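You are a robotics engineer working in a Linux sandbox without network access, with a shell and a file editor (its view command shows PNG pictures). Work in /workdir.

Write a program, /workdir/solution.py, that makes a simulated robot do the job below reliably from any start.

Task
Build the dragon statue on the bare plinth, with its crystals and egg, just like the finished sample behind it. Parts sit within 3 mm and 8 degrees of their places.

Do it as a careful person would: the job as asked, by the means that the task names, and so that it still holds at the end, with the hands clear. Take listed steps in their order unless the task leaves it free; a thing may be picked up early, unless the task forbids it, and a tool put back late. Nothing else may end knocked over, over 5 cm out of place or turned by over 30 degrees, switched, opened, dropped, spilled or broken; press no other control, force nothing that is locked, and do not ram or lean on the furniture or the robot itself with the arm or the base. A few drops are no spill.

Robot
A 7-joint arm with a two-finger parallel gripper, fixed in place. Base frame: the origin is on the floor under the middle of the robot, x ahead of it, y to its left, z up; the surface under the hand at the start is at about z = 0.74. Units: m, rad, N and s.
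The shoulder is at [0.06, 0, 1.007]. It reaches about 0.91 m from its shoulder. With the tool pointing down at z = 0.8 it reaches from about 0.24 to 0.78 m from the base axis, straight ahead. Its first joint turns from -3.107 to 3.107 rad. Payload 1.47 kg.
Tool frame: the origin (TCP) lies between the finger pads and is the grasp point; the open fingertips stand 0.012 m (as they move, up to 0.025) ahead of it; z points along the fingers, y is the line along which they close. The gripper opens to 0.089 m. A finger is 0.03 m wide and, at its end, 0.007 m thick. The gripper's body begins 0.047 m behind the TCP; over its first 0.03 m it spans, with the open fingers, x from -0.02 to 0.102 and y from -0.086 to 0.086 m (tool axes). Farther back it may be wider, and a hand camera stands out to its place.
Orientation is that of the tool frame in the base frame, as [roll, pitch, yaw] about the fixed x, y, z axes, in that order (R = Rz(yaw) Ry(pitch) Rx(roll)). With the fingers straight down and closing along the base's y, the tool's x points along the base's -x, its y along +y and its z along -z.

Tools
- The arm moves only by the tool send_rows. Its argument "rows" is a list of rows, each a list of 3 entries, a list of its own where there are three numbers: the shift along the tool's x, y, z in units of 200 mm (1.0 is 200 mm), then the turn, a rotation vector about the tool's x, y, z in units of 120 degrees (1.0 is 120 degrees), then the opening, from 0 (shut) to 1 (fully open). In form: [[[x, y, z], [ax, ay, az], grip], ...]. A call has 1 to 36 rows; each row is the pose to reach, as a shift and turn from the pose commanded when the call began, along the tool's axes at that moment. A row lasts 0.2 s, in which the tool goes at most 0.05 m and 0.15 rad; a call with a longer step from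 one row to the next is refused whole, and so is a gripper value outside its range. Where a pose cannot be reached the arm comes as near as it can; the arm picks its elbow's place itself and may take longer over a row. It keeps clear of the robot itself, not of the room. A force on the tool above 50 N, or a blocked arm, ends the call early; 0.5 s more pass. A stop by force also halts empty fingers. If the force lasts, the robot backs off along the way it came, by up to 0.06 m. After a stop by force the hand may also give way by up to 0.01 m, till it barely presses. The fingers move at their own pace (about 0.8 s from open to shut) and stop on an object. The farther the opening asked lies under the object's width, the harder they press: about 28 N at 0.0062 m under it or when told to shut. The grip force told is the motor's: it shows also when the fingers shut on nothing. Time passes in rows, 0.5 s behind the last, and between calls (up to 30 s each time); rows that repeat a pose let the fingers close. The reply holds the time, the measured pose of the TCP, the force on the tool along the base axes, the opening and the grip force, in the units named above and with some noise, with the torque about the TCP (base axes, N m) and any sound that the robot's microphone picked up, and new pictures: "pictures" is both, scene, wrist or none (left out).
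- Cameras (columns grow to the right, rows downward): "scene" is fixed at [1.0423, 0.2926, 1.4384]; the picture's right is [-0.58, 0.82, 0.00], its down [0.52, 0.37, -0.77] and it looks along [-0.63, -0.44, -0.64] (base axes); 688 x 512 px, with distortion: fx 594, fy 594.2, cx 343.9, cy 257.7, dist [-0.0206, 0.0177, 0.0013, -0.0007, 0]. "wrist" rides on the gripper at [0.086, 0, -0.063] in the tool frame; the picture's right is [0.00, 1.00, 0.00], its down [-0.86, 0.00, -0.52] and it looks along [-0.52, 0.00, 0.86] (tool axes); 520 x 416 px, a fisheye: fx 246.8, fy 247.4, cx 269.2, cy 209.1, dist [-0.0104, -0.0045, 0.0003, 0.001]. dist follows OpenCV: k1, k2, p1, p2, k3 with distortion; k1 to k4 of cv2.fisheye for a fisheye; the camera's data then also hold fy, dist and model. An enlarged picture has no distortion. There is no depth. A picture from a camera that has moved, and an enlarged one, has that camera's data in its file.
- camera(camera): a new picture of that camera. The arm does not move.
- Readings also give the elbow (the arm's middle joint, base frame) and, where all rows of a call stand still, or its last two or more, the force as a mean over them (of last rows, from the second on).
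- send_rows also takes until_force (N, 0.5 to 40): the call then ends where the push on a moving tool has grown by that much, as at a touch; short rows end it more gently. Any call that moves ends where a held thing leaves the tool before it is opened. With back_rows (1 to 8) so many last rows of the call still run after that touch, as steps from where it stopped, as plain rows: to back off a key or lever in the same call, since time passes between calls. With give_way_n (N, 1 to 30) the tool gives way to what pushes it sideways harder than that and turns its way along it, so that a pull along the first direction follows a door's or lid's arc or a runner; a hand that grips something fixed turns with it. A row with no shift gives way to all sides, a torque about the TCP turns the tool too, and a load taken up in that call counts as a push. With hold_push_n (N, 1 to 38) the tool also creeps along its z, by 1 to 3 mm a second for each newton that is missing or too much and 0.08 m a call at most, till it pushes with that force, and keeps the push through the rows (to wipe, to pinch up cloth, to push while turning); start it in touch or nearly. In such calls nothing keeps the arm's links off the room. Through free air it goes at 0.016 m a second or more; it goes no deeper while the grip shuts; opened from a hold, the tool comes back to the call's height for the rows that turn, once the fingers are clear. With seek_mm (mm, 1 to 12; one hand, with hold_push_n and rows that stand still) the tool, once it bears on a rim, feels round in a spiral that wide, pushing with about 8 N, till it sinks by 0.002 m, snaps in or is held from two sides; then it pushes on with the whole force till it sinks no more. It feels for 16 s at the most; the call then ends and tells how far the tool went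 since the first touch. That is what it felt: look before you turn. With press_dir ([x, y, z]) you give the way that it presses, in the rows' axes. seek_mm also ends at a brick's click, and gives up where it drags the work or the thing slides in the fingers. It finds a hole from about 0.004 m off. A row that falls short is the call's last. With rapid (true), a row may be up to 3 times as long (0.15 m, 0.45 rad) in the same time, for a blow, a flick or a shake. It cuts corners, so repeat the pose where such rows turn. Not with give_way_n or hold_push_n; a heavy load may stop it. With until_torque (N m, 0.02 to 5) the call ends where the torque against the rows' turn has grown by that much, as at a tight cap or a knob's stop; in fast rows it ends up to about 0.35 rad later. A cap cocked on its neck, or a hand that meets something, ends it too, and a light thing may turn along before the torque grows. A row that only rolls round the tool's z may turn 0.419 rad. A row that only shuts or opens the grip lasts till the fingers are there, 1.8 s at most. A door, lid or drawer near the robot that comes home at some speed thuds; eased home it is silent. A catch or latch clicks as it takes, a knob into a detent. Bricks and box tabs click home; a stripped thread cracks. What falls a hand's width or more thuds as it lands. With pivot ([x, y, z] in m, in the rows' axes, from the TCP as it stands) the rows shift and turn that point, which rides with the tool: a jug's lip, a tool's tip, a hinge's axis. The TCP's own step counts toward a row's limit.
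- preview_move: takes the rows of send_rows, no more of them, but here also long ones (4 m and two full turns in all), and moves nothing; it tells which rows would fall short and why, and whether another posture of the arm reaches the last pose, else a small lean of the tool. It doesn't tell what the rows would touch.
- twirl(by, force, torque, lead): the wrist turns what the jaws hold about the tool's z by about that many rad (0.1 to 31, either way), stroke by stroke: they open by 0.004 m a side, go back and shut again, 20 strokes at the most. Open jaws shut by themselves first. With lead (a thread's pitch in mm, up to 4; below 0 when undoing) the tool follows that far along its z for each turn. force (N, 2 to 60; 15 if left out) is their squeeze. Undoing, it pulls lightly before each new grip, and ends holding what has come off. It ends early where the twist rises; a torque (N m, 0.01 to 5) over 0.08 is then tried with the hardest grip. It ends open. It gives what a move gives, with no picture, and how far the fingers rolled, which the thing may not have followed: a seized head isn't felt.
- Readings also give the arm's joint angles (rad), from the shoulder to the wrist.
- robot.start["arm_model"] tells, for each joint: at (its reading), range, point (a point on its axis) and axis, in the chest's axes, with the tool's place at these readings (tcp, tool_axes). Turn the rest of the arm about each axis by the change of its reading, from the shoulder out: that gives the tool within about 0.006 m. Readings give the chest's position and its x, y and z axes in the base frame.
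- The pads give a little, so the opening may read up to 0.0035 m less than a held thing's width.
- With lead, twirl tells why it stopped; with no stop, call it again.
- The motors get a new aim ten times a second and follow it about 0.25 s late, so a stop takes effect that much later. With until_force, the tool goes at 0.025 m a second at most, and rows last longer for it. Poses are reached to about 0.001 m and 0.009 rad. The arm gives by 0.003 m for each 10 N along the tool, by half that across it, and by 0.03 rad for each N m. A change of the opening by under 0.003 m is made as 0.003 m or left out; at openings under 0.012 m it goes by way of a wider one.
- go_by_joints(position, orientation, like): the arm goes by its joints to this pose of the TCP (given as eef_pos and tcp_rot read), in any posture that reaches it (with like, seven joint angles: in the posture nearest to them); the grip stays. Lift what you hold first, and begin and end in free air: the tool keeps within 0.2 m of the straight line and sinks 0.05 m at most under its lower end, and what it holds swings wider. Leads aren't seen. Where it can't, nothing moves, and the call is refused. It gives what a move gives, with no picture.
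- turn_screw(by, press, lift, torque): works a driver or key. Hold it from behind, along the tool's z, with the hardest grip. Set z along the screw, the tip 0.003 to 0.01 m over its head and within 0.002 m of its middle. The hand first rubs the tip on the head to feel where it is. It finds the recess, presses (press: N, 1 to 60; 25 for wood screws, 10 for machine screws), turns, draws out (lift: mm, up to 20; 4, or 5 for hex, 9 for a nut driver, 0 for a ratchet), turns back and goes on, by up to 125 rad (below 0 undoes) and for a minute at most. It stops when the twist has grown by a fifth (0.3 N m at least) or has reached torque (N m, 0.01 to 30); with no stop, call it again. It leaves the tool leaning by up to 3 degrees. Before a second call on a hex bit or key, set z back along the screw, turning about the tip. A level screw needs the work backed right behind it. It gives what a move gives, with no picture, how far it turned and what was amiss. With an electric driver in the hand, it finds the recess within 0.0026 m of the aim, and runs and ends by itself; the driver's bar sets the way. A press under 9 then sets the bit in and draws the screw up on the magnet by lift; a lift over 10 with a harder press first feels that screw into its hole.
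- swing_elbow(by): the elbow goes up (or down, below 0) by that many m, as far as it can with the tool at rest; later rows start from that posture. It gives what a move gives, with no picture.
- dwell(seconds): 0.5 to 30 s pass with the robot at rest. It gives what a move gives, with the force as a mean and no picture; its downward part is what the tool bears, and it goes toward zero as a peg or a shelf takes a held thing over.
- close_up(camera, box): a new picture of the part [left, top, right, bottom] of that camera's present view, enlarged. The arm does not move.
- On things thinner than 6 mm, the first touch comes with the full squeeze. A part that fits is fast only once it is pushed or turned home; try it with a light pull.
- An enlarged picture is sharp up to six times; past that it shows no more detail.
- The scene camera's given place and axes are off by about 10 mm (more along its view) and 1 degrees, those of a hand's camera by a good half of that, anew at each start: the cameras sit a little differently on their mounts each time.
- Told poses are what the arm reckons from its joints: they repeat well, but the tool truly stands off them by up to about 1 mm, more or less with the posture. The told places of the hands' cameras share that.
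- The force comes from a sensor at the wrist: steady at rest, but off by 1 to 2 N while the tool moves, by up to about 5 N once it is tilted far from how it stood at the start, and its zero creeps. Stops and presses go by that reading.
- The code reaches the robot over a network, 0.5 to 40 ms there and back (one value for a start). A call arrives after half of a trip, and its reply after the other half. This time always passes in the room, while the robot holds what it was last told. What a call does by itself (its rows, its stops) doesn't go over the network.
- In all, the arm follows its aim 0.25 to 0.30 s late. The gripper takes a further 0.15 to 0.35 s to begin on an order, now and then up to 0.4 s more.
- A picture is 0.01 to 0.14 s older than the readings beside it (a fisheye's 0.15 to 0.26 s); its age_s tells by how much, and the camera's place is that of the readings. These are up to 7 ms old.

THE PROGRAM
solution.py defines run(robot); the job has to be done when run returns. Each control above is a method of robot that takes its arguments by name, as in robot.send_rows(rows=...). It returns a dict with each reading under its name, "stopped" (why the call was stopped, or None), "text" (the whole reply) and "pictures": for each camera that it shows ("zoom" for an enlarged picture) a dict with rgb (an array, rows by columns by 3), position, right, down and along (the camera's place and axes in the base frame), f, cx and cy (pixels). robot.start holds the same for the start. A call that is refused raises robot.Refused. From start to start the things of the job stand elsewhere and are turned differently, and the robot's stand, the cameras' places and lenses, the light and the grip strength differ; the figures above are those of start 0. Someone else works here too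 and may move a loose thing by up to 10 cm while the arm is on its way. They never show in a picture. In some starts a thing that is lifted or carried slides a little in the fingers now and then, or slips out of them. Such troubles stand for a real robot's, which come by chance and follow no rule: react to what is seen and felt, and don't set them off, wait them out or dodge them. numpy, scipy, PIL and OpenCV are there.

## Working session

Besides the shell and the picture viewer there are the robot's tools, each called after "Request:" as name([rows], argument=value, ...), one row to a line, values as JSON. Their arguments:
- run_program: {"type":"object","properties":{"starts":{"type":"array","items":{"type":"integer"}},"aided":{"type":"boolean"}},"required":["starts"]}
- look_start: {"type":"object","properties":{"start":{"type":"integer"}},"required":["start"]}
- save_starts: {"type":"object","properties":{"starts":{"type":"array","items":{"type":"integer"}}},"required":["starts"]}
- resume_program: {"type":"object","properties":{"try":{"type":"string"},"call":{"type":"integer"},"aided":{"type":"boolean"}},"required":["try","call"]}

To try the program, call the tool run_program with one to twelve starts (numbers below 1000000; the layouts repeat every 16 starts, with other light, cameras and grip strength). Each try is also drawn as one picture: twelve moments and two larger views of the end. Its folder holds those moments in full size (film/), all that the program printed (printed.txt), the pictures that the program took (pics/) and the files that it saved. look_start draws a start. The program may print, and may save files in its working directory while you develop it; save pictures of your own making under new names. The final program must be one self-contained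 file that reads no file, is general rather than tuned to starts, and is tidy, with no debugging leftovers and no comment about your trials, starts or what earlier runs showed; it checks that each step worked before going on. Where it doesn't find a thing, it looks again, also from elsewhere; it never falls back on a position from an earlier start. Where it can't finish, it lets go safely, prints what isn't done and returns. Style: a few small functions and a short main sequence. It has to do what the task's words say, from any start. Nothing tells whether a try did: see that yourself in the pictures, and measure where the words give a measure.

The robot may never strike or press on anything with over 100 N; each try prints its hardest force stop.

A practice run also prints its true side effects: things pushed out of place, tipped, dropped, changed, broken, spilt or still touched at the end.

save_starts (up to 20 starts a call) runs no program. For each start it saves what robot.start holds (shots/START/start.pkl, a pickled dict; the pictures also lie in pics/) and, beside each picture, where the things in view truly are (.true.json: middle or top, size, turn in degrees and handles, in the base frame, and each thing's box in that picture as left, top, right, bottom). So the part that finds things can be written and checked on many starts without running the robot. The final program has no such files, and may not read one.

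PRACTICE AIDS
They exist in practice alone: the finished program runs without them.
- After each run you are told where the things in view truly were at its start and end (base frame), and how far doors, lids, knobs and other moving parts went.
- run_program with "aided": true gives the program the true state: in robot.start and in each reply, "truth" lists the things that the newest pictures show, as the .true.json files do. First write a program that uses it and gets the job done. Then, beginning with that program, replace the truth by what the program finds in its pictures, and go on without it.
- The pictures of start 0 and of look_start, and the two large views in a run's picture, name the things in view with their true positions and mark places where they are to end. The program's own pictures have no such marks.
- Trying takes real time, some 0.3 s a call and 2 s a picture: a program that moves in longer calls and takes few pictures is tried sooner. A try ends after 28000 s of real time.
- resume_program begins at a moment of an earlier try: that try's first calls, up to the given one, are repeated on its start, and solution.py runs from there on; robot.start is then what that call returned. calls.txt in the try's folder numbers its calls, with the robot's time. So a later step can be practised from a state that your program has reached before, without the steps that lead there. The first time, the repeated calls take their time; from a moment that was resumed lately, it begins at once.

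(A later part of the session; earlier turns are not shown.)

```bash
cd /workdir && ls -la . src dev | head -120 && wc -l src/*.py
```

```text
.:
total 88
drwxr-xr-x  9 agent agent  4096 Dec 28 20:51 .
drwxr-xr-x 22 root  root   4096 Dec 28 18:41 ..
drwxr-xr-x  3 agent agent  4096 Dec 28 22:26 dev
drwxr-xr-x  2 agent agent  4096 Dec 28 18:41 pics
drwxr-xr-x 68 agent agent  4096 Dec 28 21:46 runs
drwxr-xr-x 18 agent agent  4096 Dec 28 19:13 shots
-rw-r--r--  1 agent agent 51460 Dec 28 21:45 solution.py
drwxr-xr-x  2 agent agent  4096 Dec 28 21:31 src
drwxr-xr-x  3 agent agent  4096 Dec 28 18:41 start0
drwxr-xr-x  2 agent agent  4096 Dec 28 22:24 v

dev:
total 232
drwxr-xr-x 3 agent agent 4096 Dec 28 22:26 .
drwxr-xr-x 9 agent agent 4096 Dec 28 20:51 ..
-rw-r--r-- 1 agent agent 5776 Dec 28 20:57 b_kit_first.py
-rw-r--r-- 1 agent agent 3598 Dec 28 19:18 base.py
-rw-r--r-- 1 agent agent  314 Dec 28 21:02 build.py
-rw-r--r-- 1 agent agent  176 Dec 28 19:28 cal4.npy
-rw-r--r-- 1 agent agent 1164 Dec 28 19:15 ex1.py
-rw-r--r-- 1 agent agent 3879 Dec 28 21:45 ex10.py
-rw-r--r-- 1 agent agent  150 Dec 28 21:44 ex11.py
-rw-r--r-- 1 agent agent  542 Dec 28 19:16 ex2.py
-rw-r--r-- 1 agent agent 1746 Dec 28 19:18 ex3.py
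-rw-r--r-- 1 agent agent 3224 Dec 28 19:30 ex4.py
-rw-r--r-- 1 agent agent 2892 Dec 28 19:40 ex5.py
-rw-r--r-- 1 agent agent  745 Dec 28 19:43 ex6.py
-rw-r--r-- 1 agent agent 5168 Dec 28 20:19 ex7.py
-rw-r--r-- 1 agent agent 5328 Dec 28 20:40 ex8.py
-rw-r--r-- 1 agent agent  385 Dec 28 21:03 ex9.py
-rw-r--r-- 1 agent agent 2464 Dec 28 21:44 hooks.py
-rw-r--r-- 1 agent agent 4867 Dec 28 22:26 lib.py
-rwxr-xr-x 1 agent agent  200 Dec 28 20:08 log.sh
-rw-r--r-- 1 agent agent 1675 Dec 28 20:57 model.py
-rw-r--r-- 1 agent agent  822 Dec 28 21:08 mont.py
-rw-r--r-- 1 agent agent 7927 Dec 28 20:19 mot.py
-rw-r--r-- 1 agent agent 3514 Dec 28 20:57 refine.py
-rw-r--r-- 1 agent agent 3141 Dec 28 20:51 sets.pkl
drwxr-xr-x 2 agent agent 4096 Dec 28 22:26 src_ctx4a
-rw-r--r-- 1 agent agent  470 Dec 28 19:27 t1.py
-rw-r--r-- 1 agent agent 1130 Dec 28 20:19 t10.py
-rw-r--r-- 1 agent agent 1353 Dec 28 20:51 t11.py
-rw-r--r-- 1 agent agent  434 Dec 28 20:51 t12.py
-rw-r--r-- 1 agent agent  726 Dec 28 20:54 t13.py
-rw-r--r-- 1 agent agent  424 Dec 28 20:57 t14.py
-rw-r--r-- 1 agent agent  631 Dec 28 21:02 t15.py
-rw-r--r-- 1 agent agent 1213 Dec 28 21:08 t16.py
-rw-r--r-- 1 agent agent 1853 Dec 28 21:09 t17.py
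-rw-r--r-- 1 agent agent 1216 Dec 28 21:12 t18.py
-rw-r--r-- 1 agent agent  983 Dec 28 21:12 t19.py
-rw-r--r-- 1 agent agent 2415 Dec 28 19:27 t2.py
-rw-r--r-- 1 agent agent  817 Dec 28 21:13 t20.py
-rw-r--r-- 1 agent agent  893 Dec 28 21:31 t21.py
-rw-r--r-- 1 agent agent  883 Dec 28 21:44 t22.py
-rw-r--r-- 1 agent agent  266 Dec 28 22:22 t23.py
-rw-r--r-- 1 agent agent  301 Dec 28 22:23 t24.py
-rw-r--r-- 1 agent agent 1031 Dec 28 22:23 t25.py
-rw-r--r-- 1 agent agent 1495 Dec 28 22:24 t26.py
-rw-r--r-- 1 agent agent  905 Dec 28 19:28 t3.py
-rw-r--r-- 1 agent agent 1244 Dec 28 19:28 t4.py
-rw-r--r-- 1 agent agent  567 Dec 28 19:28 t5.py
-rw-r--r-- 1 agent agent 1126 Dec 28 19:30 t6.py
-rw-r--r-- 1 agent agent  362 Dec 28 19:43 t7.py
-rw-r--r-- 1 agent agent  779 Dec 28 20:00 t8.py
-rw-r--r-- 1 agent agent  814 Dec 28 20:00 t9.py
-rw-r--r-- 1 agent agent 2610 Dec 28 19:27 vis.py

src:
total 72
drwxr-xr-x 2 agent agent 4096 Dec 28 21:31 .
drwxr-xr-x 9 agent agent 4096 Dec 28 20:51 ..
-rw-r--r-- 1 agent agent 1638 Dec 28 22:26 a_geom.py
-rw-r--r-- 1 agent agent 6903 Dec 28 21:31 b_kit.py
-rw-r--r-- 1 agent agent 5108 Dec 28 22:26 bb_scene.py
-rw-r--r-- 1 agent agent 3407 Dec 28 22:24 c_pic.py
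-rw-r--r-- 1 agent agent 3635 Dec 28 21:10 d_plinth.py
-rw-r--r-- 1 agent agent 5705 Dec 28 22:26 e_fit.py
-rw-r--r-- 1 agent agent 7384 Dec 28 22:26 f_arm.py
-rw-r--r-- 1 agent agent 9243 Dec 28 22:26 g_find.py
-rw-r--r-- 1 agent agent 5871 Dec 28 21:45 h_hand.py
   74 src/a_geom.py
  133 src/b_kit.py
  135 src/bb_scene.py
   76 src/c_pic.py
   74 src/d_plinth.py
  114 src/e_fit.py
  144 src/f_arm.py
  165 src/g_find.py
  141 src/h_hand.py
 1056 total
```

```bash
cd /workdir && cat src/a_geom.py src/b_kit.py src/bb_scene.py
```

```text
"""Builds the dragon statue: finds the plinth and the parts with the hand camera, then plugs in one part after another."""
from dataclasses import dataclass, replace
from functools import cached_property

import cv2
import numpy as np
from scipy import ndimage
from scipy.optimize import least_squares, linear_sum_assignment
from scipy.spatial import ConvexHull, cKDTree
from scipy.spatial.transform import Rotation

MM = 0.001
DEG = np.pi / 180
UP = np.array([0.0, 0.0, 1.0])
inv, norm = np.linalg.inv, np.linalg.norm


class Trouble(Exception):
    """A step that cannot be done."""


# ---------------------------------------------------------------- poses (4 x 4 matrices)

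def pose(at=(0, 0, 0), turn=(0, 0, 0)):
    T = np.eye(4)
    T[:3, :3], T[:3, 3] = Rotation.from_rotvec(turn).as_matrix(), at
    return T


def upright(at, yaw):
    return pose(at, yaw * UP)


def shifted(T, by):
    return pose(by) @ T


def at_height(T, z):
    return shifted(T, (z - T[2, 3]) * UP)


def apply(T, points):
    return np.asarray(points) @ T[:3, :3].T + T[:3, 3]


def turn_of(T):
    return Rotation.from_matrix(T[:3, :3]).as_rotvec()


def apart(A, B):
    """The distance and the angle between two poses."""
    return norm(A[:3, 3] - B[:3, 3]), norm(turn_of(inv(A) @ B))


def halfway(A, B):
    return A @ pose((inv(A) @ B)[:3, 3] / 2, turn_of(inv(A) @ B) / 2)


def tilt_of(T):
    return np.arccos(np.clip(T[2, 2], -1, 1))


def heading(T):
    return np.arctan2(T[1, 0], T[0, 0])


def wrap(angle):
    return (angle + np.pi) % (2 * np.pi) - np.pi


def unit(v):
    return v / np.maximum(norm(v, axis=-1, keepdims=True), 1e-12)


# ---------------------------------------------------------------- the kit (mm; x to the dragon's front, origin at the peg's root)

PLINTH_TOP = (206, 132)
PLINTH_SIZE = (214, 140, 28)
STAND_SIZE = (44, 44, 18)
BOARD_SIZE, BOARD_MIDDLE = (680, 320, 16), (0, 20)
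WING_SWEEP = 148 * DEG
GLOBE = np.array([[np.cos(a) * np.cos(b), np.sin(a) * np.cos(b), np.sin(b)]
                  for a in np.arange(0, 360, 15) * DEG for b in np.arange(-90, 91, 15) * DEG]).round(6)


def hull(*nodes, roundness=1):
    """One convex piece around nodes (x, y, z, radius or three radii); roundness 0 makes the nodes boxes."""
    return [np.vstack([[x, y, z] + np.sign(GLOBE) * abs(GLOBE) ** roundness * r for x, y, z, r in nodes]) * MM]


def loft(*nodes, roundness=1):
    return [hull(*ends, roundness=roundness)[0] for ends in zip(nodes, nodes[1:])]


def lathe(*rings, roundness=1):
    return hull(*[(0, 0, z, (r, r, 0)) for z, r in rings], roundness=roundness)


def paired(pieces):
    return pieces + [piece * [1, -1, 1] for piece in pieces]


def tail_shape():
    skin = lathe((0, 9.7), (5, 10.3)) + loft(
        (8.8, 0.3, 12.7, 10.0), (-7.0, 0.6, 12.5, 9.0), (-16.1, 5.0, 13.1, 8.6), (-24.1, 11.8, 16.3, 7.4),
        (-26.9, 20.6, 22.0, 6.4), (-26.3, 31.3, 31.2, 5.2), (-17.9, 39.5, 44.5, 3.5))
    return skin + hull((-22.5, 44.2, 47.9, 0), (-20.5, 35.7, 49.8, 0), (-12.9, 33.9, 45.8, 0), (-12.4, 45.4, 42.4, 0), (-7.2, 45.1, 61.8, 0)), []


def body_shape():
    trunk = loft((-12.4, 0, 3, (24.3, 22.2, 0)), (-11.1, 0, 15, (33.2, 24.9, 0)), (-7.5, 0, 30, (29.7, 24.9, 0)), (-0.8, 0, 40, (29.3, 22.9, 0)),
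                 (2.5, 0, 50, (28.3, 21.8, 0)), (6.0, 0, 62, (32.4, 24.4, 0)), (6.8, 0, 74, (28.8, 21.9, 0)), roundness=0.8)
    legs = (loft((24.2, 17.1, 44.1, 7.0), (31.8, 19.2, 26.0, 5.4), (37.3, 17.3, 9.2, 5.0))
            + loft((-21.8, 22.0, 22.6, 8.2), (-5.7, 23.8, 20.8, 8.0), (-13.8, 26.5, 5.9, 4.5), (5.7, 26.8, 5.6, 4.4)))
    belly = loft((20, 0, 10, (3, 11, 2)), (28, 0, 40, (3, 11, 2)), (35, 0, 60, (3, 11, 2)), (34, 0, 72, (3, 11, 2)), roundness=0.3)
    spines = loft((-45, 0, 14, (4, 2, 2)), (-30, 0, 50, (4, 2, 2)), (-23, 0, 72, (4, 2, 2)))
    claws = hull((44, 17, 3, (5, 5, 3))) + hull((14, 26, 4, (6, 5, 3)))
    return trunk + paired(legs), belly + spines + paired(claws)


def neck_shape():
    skin = loft(*[(x, 0, z, (13.0 - z / 50 * 3.0, 11.6 - z / 50 * 2.4, 0)) for x, z in [(0.8, 0), (-0.1, 12), (2.0, 25), (6.1, 38), (8.8, 50)]], roundness=0.8)
    plates = loft((11, 0, 5, (2, 7, 2)), (11, 0, 22, (2, 7, 2)), (16, 0, 45, (2, 7, 2)), roundness=0.3)
    return skin, plates + loft((-14, 0, 7, (4, 2, 2)), (-13, 0, 22, (4, 2, 2)), (-5, 0, 46, (4, 2, 2)))


def head_shape():
    skull = hull((-11.0, 0, 14.7, (0, 7.5, 7.3)), (-4, 0, 16.1, (0, 9.5, 9.7)), (4, 0, 14.4, (0, 12.2, 13.2)), (12, 0, 16.5, (0, 9.7, 9.1)),
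                 (31.9, 0, 13.3, (0, 4.2, 4.4)))
    horns = loft((-3, 8, 19, 3.5), (-11, 13, 27, 3), (-17, 15, 36, 2), (-21, 14, 44, 1))
    return skull + lathe((0, 9.1), (6, 9.6)) + hull((7.7, 0, 5.9, 5.0), (23.8, 0, -0.4, 2.7)), paired(horns + hull((9, 10, 19, 3)))


def wing_shape(side):
    elbow = (10.6, 0, 71.8)
    tips = [(86.8, 0, 99.4), (92.7, 0, 60.6), (69.0, 0, 29.3), (33.8, 0, 14.8)]
    rim = [tips[0], (78.2, 0, 86.0), (81.6, 0, 70.9), tips[1], (76.5, 0, 54.5), (67.6, 0, 42.2), tips[2], (50.3, 0, 31.4), (38.8, 0, 25.0), tips[3], (3, 0, 14.8)]
    arm = lathe((0, 6.7), (7.1, 7.0)) + loft((0, 0, 7, 5.5), (-0.0, 0, 30, 5.8), (3.8, 0, 52, 5.2), (11.5, 0, 70.9, 4.8))
    ribs = [hull((*elbow, 3.9), (*tip, 2.1))[0] for tip in tips]
    web = [hull(*[(*corner, (0, 2.4, 0)) for corner in (elbow, *edge)])[0] for edge in zip(rim, rim[1:])]
    claw = hull((11, 0, 75, 2), (10, 0, 84, 0.5))
    return [[apply(upright((0, 0, 0), side * WING_SWEEP), piece) for piece in group] for group in (arm + ribs + web, claw)]


def egg_shape():
    return lathe((0, 7.4), (4, 10.8), (9, 12.3), (15, 12.5), (21, 11.3), (26, 9.7), (31, 6.2), (33.2, 2.3)), []


def crystal_shape(height):
    return lathe((0, 8.1), (height - 15.9, 9.6), (height, 0), roundness=0), []


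@dataclass
class Part:
    """A part: where it plugs in, its peg, where the pads hold it, and its shape (skin in its own colour, and trim)."""
    name: str
    colour: str
    parent: str
    socket: tuple
    peg_width: float
    peg_length: float
    grip: tuple
    shape: tuple
    grip_yaw: float = 0
    symmetry: int = 1

    def __post_init__(self):
        half = self.peg_width / 2
        peg = lathe((0, half), (2.5 - self.peg_length, half), (-self.peg_length, half - 1.5), roundness=0)
        self.skin, self.trim = ([piece[ConvexHull(piece).vertices] for piece in group] for group in (self.shape[0] + peg, self.shape[1]))
        self.corners = np.vstack(self.skin + self.trim)
        self.middle = (self.corners.min(0) + self.corners.max(0)) / 2
        self.radius = norm(self.corners - self.middle, axis=1).max()
        self.inside, self.surface = sample_solid(self.skin + self.trim)
        self.centre_of_mass = self.inside.mean(0)


def lattice(low, high, pitch):
    return np.stack(np.meshgrid(*[np.arange(a, b + 1e-9, pitch) for a, b in zip(low, high)], indexing="ij"), axis=-1)


def sample_solid(pieces, pitch=2.5 * MM):
    """Points inside a union of convex pieces, and points on its surface."""
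    corners = np.vstack(pieces)
    grid = lattice(corners.min(0) - pitch / 2, corners.max(0) + pitch, pitch).reshape(-1, 3)
    height, normal = np.ones(len(grid)), np.zeros_like(grid)
    for piece in pieces:
        faces = ConvexHull(piece).equations
        near = np.flatnonzero(((grid > piece.min(0) - pitch) & (grid < piece.max(0) + pitch)).all(1))
        above = grid[near] @ faces[:, :3].T + faces[:, 3]
        closer = above.max(1) < height[near]
        height[near[closer]], normal[near[closer]] = above.max(1)[closer], faces[above.argmax(1)[closer], :3]
    return grid[height < 0], (grid - height[:, None] * normal)[abs(height) < pitch / 2]


KIT = {part.name: part for part in [
    Part("tail", "red", "plinth", (-66, -10, 0), 10, 14.5, (11, 0, 21.5), tail_shape(), -3 * DEG),
    Part("egg", "gold", "plinth", (12, 46, 0), 8, 12, (0, 0, 22), egg_shape(), symmetry=4),
    Part("short crystal", "green", "plinth", (78, 38, 0), 8, 12, (0, 0, 23), crystal_shape(40), symmetry=4),
    Part("tall crystal", "blue", "plinth", (78, -38, 0), 8, 12, (0, 0, 32), crystal_shape(62), symmetry=4),
    Part("body", "red", "plinth", (0, -10, 0), 16, 15, (6, 0, 60), body_shape()),
    Part("neck", "red", "body", (21, 0, 74), 10, 13, (4, 0, 32), neck_shape()),
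    Part("right wing", "red", "body", (-5, -12, 74), 8, 13, (-11, -7, 54), wing_shape(-1), -WING_SWEEP),
    Part("left wing", "red", "body", (-5, 12, 74), 8, 13, (-11, 7, 54), wing_shape(1), WING_SWEEP),
    Part("head", "red", "neck", (8, 0, 50), 8, 12, (9, 0, 22.5), head_shape())]}


# ---------------------------------------------------------------- the hand and what is in its way

SHOULDER = np.array([0.06, 0.0, 1.007])
REACH, WRIST_BEHIND, WRIST_ASIDE = 0.637, 0.247, 0.076
MAX_OPENING, MAX_ROLL, MAX_LEAN = 0.089, 2.7, 56 * DEG


def hand(at, yaw, tilt=0.0):
    """A pose of the tool, pointing down but for a tilt about the line along which it closes."""
    return upright(at, yaw) @ pose(turn=(0, -tilt, 0)) @ pose(turn=(np.pi, 0, 0))


def lean_of(T):
    """The turn that takes straight down to the tool's direction."""
    return unit(np.cross(-UP, T[:3, 2])) * np.arccos(np.clip(-T[2, 2], -1, 1))


def yaw_of(T):
    return heading(pose(turn=-lean_of(T)) @ T)


def bearing(T):
    return np.arctan2(T[1, 3], T[0, 3] - SHOULDER[0])


def roll_of(T):
    """About the angle of the arm's last joint."""
    return wrap(bearing(T) - yaw_of(T))


def wrist_of(T):
    behind = T[:3, 3] - WRIST_BEHIND * T[:3, 2]
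    return behind + WRIST_ASIDE * unit(np.cross(np.cross(T[:3, 2], SHOULDER - behind), T[:3, 2]))


def spare_reach(T):
    return REACH - norm(wrist_of(T) - SHOULDER)


def within_reach(T):
    """The pose, leaned outward if the arm is too short for it."""
    T, outward = T.copy(), pose(turn=0.005 * np.array([np.sin(bearing(T)), -np.cos(bearing(T)), 0]))
    for _ in range(200):
        if spare_reach(T) >= 0:
            break
        T[:3, :3] = outward[:3, :3] @ T[:3, :3]
    return T


def fingertip(opening):
    """How far the fingertips stand ahead of the TCP: they swing on links, and so draw back as they open."""
    return np.sqrt((55 * MM) ** 2 - (opening / 2 - 8.6 * MM) ** 2) - 30 * MM


def gripper_boxes(opening):
    """The hand as boxes (lower and upper corner) in the tool frame; those on the side of +y come first."""
    w, tip = opening / 2 / MM, fingertip(opening) / MM
    half = np.array([[-15, w, tip - 10, 15, w + 9, tip], [-15, w, -15, 15, w + 16, tip - 10], [-16, w, -22, 16, w + 20, -15],
                     [-18, w, -32, 18, w + 28, -22], [-19, 12, -62, 19, min(w + 54, 88), -32], [-20, 0, -75, 20, 54, -47],
                     [-40, 0, -200, 40, 54, -65], [66, -24, -100, 104, 24, -47], [20, 0, -120, 70, 24, -65],
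                     [-80, 0, -200, 0, 40, -100]]).reshape(-1, 2, 3) * MM
    return np.vstack([half, np.sort(half * [1, -1, 1], axis=1)])


def box_corners(boxes):
    return boxes[:, np.array(list(np.ndindex(2, 2, 2))), [0, 1, 2]].reshape(-1, 3)


def box_gap(points, boxes):
    """The least distance between points and boxes, below 0 inside, up to 3 cm."""
    points = points[((points > boxes.min((0, 1)) - 0.03) & (points < boxes.max((0, 1)) + 0.03)).all(1)]
    gaps = np.maximum(boxes[:, :1] - points, points - boxes[:, 1:])
    return (norm(np.maximum(gaps, 0), axis=2) + np.minimum(gaps.max(2), 0)).min(initial=0.03)


def hand_clearance(T, opening, points):
    local = apply(inv(T), points)
    local[:, 1] = abs(local[:, 1])
    return box_gap(local, gripper_boxes(opening)[:10])


def block_under(T, size):
    return T, np.array([[[-0.5, -0.5, -1], [0.5, 0.5, 0]]]) * size * MM


def block_rim(T, box):
    top = lattice(box[0, 0] * [1, 1, 0], box[0, 1], 2 * MM)[:, :, 0]
    return apply(T, np.vstack([top[0], top[-1], top[:, 0], top[:, -1]]))


@dataclass(frozen=True)
class Scene:
    """The floor's height, the parts' poses by name, the blocks as (pose, box) by name, and points on other things."""
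    floor: float
    poses: dict
    blocks: dict
    clutter: np.ndarray

    def without(self, name):
        return replace(self, poses={other: T for other, T in self.poses.items() if other != name})

    def with_part(self, name, T):
        return replace(self, poses={**self.poses, name: T})

    def with_block(self, name, T, size=STAND_SIZE):
        return replace(self, blocks={**self.blocks, name: block_under(T, size)})

    def with_clutter(self, *clouds):
        return replace(self, clutter=np.vstack([self.clutter, *clouds]))

    @cached_property
    def things(self):
        return np.vstack([self.clutter, *(apply(T, KIT[name].surface) for name, T in self.poses.items())])

    @cached_property
    def points(self):
        return np.vstack([self.things, *(block_rim(*block) for block in self.blocks.values())])

    @cached_property
    def tree(self):
        return cKDTree(self.points)

    def ground_gap(self, points):
        """How near the points come to the floor and to the blocks, up to 3 cm."""
        return min([points[:, 2].min() - self.floor, *(box_gap(apply(inv(T), points), box) for T, box in self.blocks.values())])

    def gap(self, points):
        return min(self.ground_gap(points), self.tree.query(points, distance_upper_bound=0.03)[0].min())

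    def clearance(self, T, opening, load=None):
        """How near the hand and the wrist come to anything, and the points that the hand carries, up to 3 cm."""
        return min(self.ground_gap(apply(T, box_corners(gripper_boxes(opening)))), hand_clearance(T, opening, self.points),
                   self.tree.query(wrist_of(T))[0] - 0.06, np.inf if load is None else self.gap(apply(T, load)))
```

```bash
cd /workdir && cat src/c_pic.py src/d_plinth.py src/e_fit.py
```

```text
# ---------------------------------------------------------------- pictures

DARK = 0.4


class Picture:
    """A picture of the hand camera; `mount` corrects the camera's told place and `gains` its colour cast."""

    def __init__(self, data, tcp, opening, mount, gains=1):
        self.lens, self.tcp, self.opening, self.mount = data, tcp, opening, mount
        self.rgb = cv2.GaussianBlur((data["rgb"] * gains).astype(np.float32), (0, 0), 0.8)
        axes = np.column_stack([data["right"], data["down"], data["along"]])
        self.told = pose(data["position"], Rotation.from_matrix(axes).as_rotvec())

    @property
    def camera(self):
        return self.told @ self.mount

    @property
    def eye(self):
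        return self.camera[:3, 3]

    def project(self, points):
        return pixels(self.lens, apply(inv(self.camera), points)).astype(np.float32)

    def sample(self, points):
        """The colours at a 2-D array of points; NaN outside the picture."""
        return cv2.remap(self.rgb, self.project(points), None, cv2.INTER_LINEAR, borderValue=(np.nan,) * 3)


def pixels(lens, q):
    """Where points given in the camera's axes show in its picture."""
    if lens.get("model") == "fisheye":
        off = np.maximum(norm(q[..., :2], axis=-1, keepdims=True), 1e-9)
        angle = np.arctan2(off, q[..., 2:])
        flat = q[..., :2] / off * angle * np.polyval([*lens["dist"][::-1], 1], angle ** 2)
    else:
        flat = q[..., :2] / np.maximum(q[..., 2:], 5 * MM)
    return flat * [lens["f"], lens.get("fy", lens["f"])] + [lens["cx"], lens["cy"]]


def tint(rgb, colour):
    """How much the pixels have this colour: about 0 for grey, 0.5 for the colour in full."""
    r, g, b = np.moveaxis(rgb, -1, 0)
    rg, rb, gb = ((more - less) / (more + less + 12) for more, less in ((r, g), (r, b), (g, b)))
    return np.minimum(*{"red": (rg, rb + 0.1), "green": (-rg, gb + 0.25), "blue": (-rb, 0.25 - rg), "gold": (gb, 0.7 - rg)}[colour])


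def find_edges(picture, points, across, reach, colour=None):
    """Seeks an edge from each point along `across`: where the colour or the dark ends, or else the sharpest change.

    Returns the points found and which of them are clear."""
    steps = np.linspace(-reach, reach, 33)
    lines = points[:, None] + steps[:, None] * across[:, None]
    along = unit(np.cross(across, points - picture.eye))[:, None]
    rgb = sum(picture.sample(lines + side * MM * along) for side in (-0.5, 0, 0.5)) / 3
    blur = max(1.5, 0.3 * MM / (steps[1] - steps[0]))

    def slope(values):
        return np.nan_to_num(ndimage.gaussian_filter1d(values, blur, axis=1, order=1, mode="nearest")) * blur * 2.5

    if colour:
        rise = DARK * np.maximum(slope(np.log(rgb.max(2) + 25)), 0) - slope(tint(rgb, colour))
    else:
        rise = norm(slope(rgb), axis=2) / (np.nan_to_num(rgb).mean((1, 2))[:, None] + 20)
    best = np.clip((rise * (1 - 0.4 * (steps / reach) ** 2)).argmax(1), 1, len(steps) - 2)
    before, peak, after = (rise[np.arange(len(best)), best + k] for k in (-1, 0, 1))
    fine = np.clip(0.5 * (before - after) / np.minimum(before - 2 * peak + after, -1e-9), -1, 1)
    return points + (steps[best] + fine * (steps[1] - steps[0]))[:, None] * across, peak > 0.07


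def soften(miss, scale):
    """Residuals for least squares in which outliers weigh little."""
    return np.sign(miss) * np.sqrt(np.log1p((miss / scale) ** 2))


# ---------------------------------------------------------------- the plinth

def square_edges(x, y, length, width, count):
    """Points on the sides of a level rectangle (mm), and their tangents."""
    tangents = np.repeat([[0, 1, 0], [-1, 0, 0], [0, -1, 0], [1, 0, 0]], count, axis=0)
    along = np.tile(np.linspace(-0.3, 0.3, count), 4)[:, None]
    return ((np.cross(tangents, UP) / 2 + tangents * along) * [length, width, 0] + [x, y, 0]) * MM, tangents


def plinth_sockets():
    return [(*part.socket[:2], part.peg_width + 0.3) for part in KIT.values() if part.parent == "plinth"]


def match_plinth(picture, centre, span, yaws, pitch):
    """The best match of the bare plinth's top within `span` of `centre`: its score and its pose."""
    def grid(half):
        ticks = np.arange(-round(half / pitch), round(half / pitch) + 1) * pitch
        return np.stack([*np.meshgrid(ticks, ticks), np.zeros((len(ticks),) * 2)], axis=-1)

    def detail(image):
        return image - 0.8 * cv2.GaussianBlur(image, (0, 0), 10 * MM / pitch)

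    view = detail(np.log(np.nan_to_num(picture.sample(grid(span + 0.14) + centre).mean(2), nan=60) + 20))
    best = (-1, None)
    for yaw in yaws:
        flat = apply(upright((0, 0, 0), -yaw), grid(0.14))[..., :2] / MM
        top = (abs(flat) < np.array(PLINTH_TOP) / 2).all(2).astype(np.float32)
        for x, y, size in plinth_sockets():
            top[(abs(flat - [x, y]) < size / 2).all(2)] = -0.5
        _, score, _, at = cv2.minMaxLoc(cv2.matchTemplate(view, detail(top), cv2.TM_CCOEFF_NORMED))
        if score > best[0]:
            best = (score, upright(centre + [at[0] * pitch - span, at[1] * pitch - span, 0], yaw))
    return best


def calibrate(pictures, guess):
    """Fits the plinth's pose and the camera's mount to the plinth's edges; also tells the share of socket edges that agree."""
    edges = [square_edges(0, 0, *PLINTH_TOP, 9)] + [square_edges(x, y, size, size, 3) for x, y, size in plinth_sockets()]
    points, tangents = (np.vstack(group) for group in zip(*edges))
    yaws = heading(guess) + np.arange(-4, 4.1, 1) * DEG
    seen = [match_plinth(picture, guess[:3, 3], 0.03, yaws, 1 * MM)[1] for picture in pictures]

    def unpack(x):
        return guess @ upright(x[:3], x[3]), pose(x[4:7], x[7:])

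    def trace(picture, T, reach):
        placed = apply(T, points)
        found, clear = find_edges(picture, placed, unit(np.cross(tangents @ T[:3, :3].T, placed - picture.eye)), reach)
        return apply(inv(picture.camera), found), clear

    def errors(x):
        plinth, mount = unpack(x)
        cameras = [inv(plinth) @ picture.told @ mount for picture in pictures]
        return np.array([(unit(np.cross(tangents, ray @ C[:3, :3].T)) * (C[:3, 3] - points)).sum(1) for C, ray in zip(cameras, rays)])

    x = np.zeros(10)
    for reach in (4 * MM, 2 * MM, 1.2 * MM):
        rays, clear = map(np.array, zip(*[trace(picture, T, reach) for picture, T in zip(pictures, seen)]))
        for scale in (10 * MM, reach / 5):
            x = least_squares(lambda x: soften(errors(x)[clear], scale), x, x_scale=0.01).x
        plinth, mount = unpack(x)
        seen = [plinth] * len(pictures)
        for picture in pictures:
            picture.mount = mount
    return plinth, mount, (clear & (abs(errors(x)) < 0.6 * MM))[:, len(edges[0][0]):].mean()


def colour_gains(pictures, plinth):
    """The gains that make the plinth's top grey."""
    top = apply(plinth, lattice((-0.09, -0.05, 0), (0.09, 0.05, 0), 0.01)[:, :, 0])
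    grey = np.nanmedian([picture.sample(top) for picture in pictures], axis=(0, 1, 2))
    return grey.mean() / grey


# ---------------------------------------------------------------- fitting a part's outline to pictures

def hidden(picture, points, scene):
    """Which points show against the hand or lie behind a block."""
    behind = np.zeros(len(points), bool)
    for (T, boxes), depth in [((picture.tcp, gripper_boxes(picture.opening)), np.inf), *((block, 1) for block in scene.blocks.values())]:
        eye = apply(inv(T), picture.eye)
        hits = (boxes[:, :, None] - eye) / (apply(inv(T), points) - eye + 1e-12)
        enter, leave = hits.min(1).max(2), hits.max(1).min(2)
        behind |= ((0 < enter) & (enter < np.minimum(leave, depth))).any(0)
    return behind


class Sketch:
    """A small flat view from an eye toward a point, in which parts are drawn."""

    def __init__(self, eye, centre, radius, size):
        self.camera = pose(eye, Rotation.align_vectors([unit(centre - eye)], [UP])[0].as_rotvec())
        self.lens = {"f": size / 2 * norm(centre - eye) / radius, "cx": size / 2, "cy": size / 2}
        self.mask = np.zeros((size, size), np.uint8)

    def flat(self, points):
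        return pixels(self.lens, apply(inv(self.camera), points)).astype(np.float32)

    def draw(self, points, value=1):
        """Fills the convex hull of the points, and returns its corners in turn."""
        u = self.flat(points)
        ring = cv2.convexHull(u, returnPoints=False)[:, 0]
        cv2.fillConvexPoly(self.mask, (u[ring] * 8).astype(np.int32), value, shift=3)
        return ring

    def draw_parts(self, poses, value=1):
        for name, T in poses.items():
            part = KIT[name]
            u = self.flat(apply(T, part.corners[::7]))
            if (u.max(0) > 0).all() and (u.min(0) < len(self.mask)).all():
                for piece in part.skin + part.trim:
                    self.draw(apply(T, piece), value)

    def covered(self, points):
        u = np.clip(self.flat(points).round().astype(int), 0, len(self.mask) - 1)
        return self.mask[u[:, 1], u[:, 0]] > 0


def outline(part, T, picture, scene, margin):
    """Points on the part's visible outline and the outward directions there; `margin` is kept from other parts."""
    sketch = Sketch(picture.eye, apply(T, part.middle), 1.5 * part.radius + margin, 600)
    points, tangents = [], []
    for piece in part.skin:
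        piece = apply(T, piece)
        ring = piece[sketch.draw(piece)]
        sides = np.roll(ring, -1, axis=0) - ring
        lengths = norm(np.cross(sides, unit(ring - picture.eye)), axis=1)
        ticks = np.arange(0, lengths.sum(), 1.5 * MM)
        k = np.searchsorted(lengths.cumsum(), ticks, side="right")
        points.append(ring[k] + sides[k] * (1 - (lengths.cumsum()[k] - ticks) / lengths[k])[:, None])
        tangents.append(sides[k])
    for piece in part.trim:
        sketch.draw(apply(T, piece))
    sketch.draw_parts(scene.poses)
    points = np.vstack(points)
    across = unit(np.cross(np.vstack(tangents), points - picture.eye))
    keep = np.isfinite(picture.sample(points[None])[0, :, 0])
    for out in (0.8 * MM, margin):
        keep &= ~sketch.covered(points + out * across)
    for out in (-1 * MM, margin):
        keep &= ~hidden(picture, points + out * across, scene)
    return points[keep], across[keep]


def socket_rims(part, T, picture, scene):
    """Points on the visible rims of the part's sockets, and the directions across them."""
    points, tangents = np.zeros((2, 0, 3))
    for child in KIT.values():
        if child.parent == part.name and unit(apply(inv(T), picture.eye) - np.array(child.socket) * MM)[2] > 0.3:
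            rim, along = square_edges(*child.socket[:2], *[child.peg_width + 0.3] * 2, 4)
            points, tangents = np.vstack([points, apply(T, rim + child.socket[2] * MM * UP)]), np.vstack([tangents, along @ T[:3, :3].T])
    if not len(points):
        return points, tangents
    sketch = Sketch(picture.eye, apply(T, part.middle), 1.5 * part.radius, 200)
    sketch.draw_parts({name: P for name, P in scene.poses.items() if name != part.parent})
    keep = ~sketch.covered(points) & ~hidden(picture, points, scene) & np.isfinite(picture.sample(points[None])[0, :, 0])
    return points[keep], unit(np.cross(tangents, points - picture.eye))[keep]


def fit(part, guess, pictures, scene, slack=(30, 30, 30, 30, 30, 30), frame=None, reaches=(8, 5, 3, 2, 1.5)):
    """Refines a part's pose. It is likely to be off by `slack` (mm and degrees), along and about the axes of `frame`.

    Returns the pose and the share of the outline that agrees with the pictures."""
    frame = pose(apply(guess, part.middle)) if frame is None else frame
    scale = np.array(slack) * np.repeat([MM, DEG], 3)

    def placed(x):
        return frame @ pose(*np.split(x * scale, 2)) @ inv(frame) @ guess

    def misses(x):
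        return ((apply(placed(x), local) - found) * across).sum(1)

    x = np.zeros(6)
    for reach in np.array(reaches) * MM:
        edges = []
        for picture in pictures:
            for (points, across), colour in [(outline(part, placed(x), picture, scene, min(reach, 3 * MM)), part.colour),
                                             (socket_rims(part, placed(x), picture, scene), None)]:
                if len(points):
                    edges.append((points, across, *find_edges(picture, points, across, reach, colour)))
        if not edges:
            return guess, 0.0
        points, across, found, clear = map(np.concatenate, zip(*edges))
        local = apply(inv(placed(x)), points)
        x = least_squares(lambda x: np.r_[soften(misses(x)[clear], reach / 3), 3 * soften(x, 1)], x, max_nfev=12).x
    return placed(x), (clear & (abs(misses(x)) < 0.9 * MM)).sum() / (len(clear) + 10)
```

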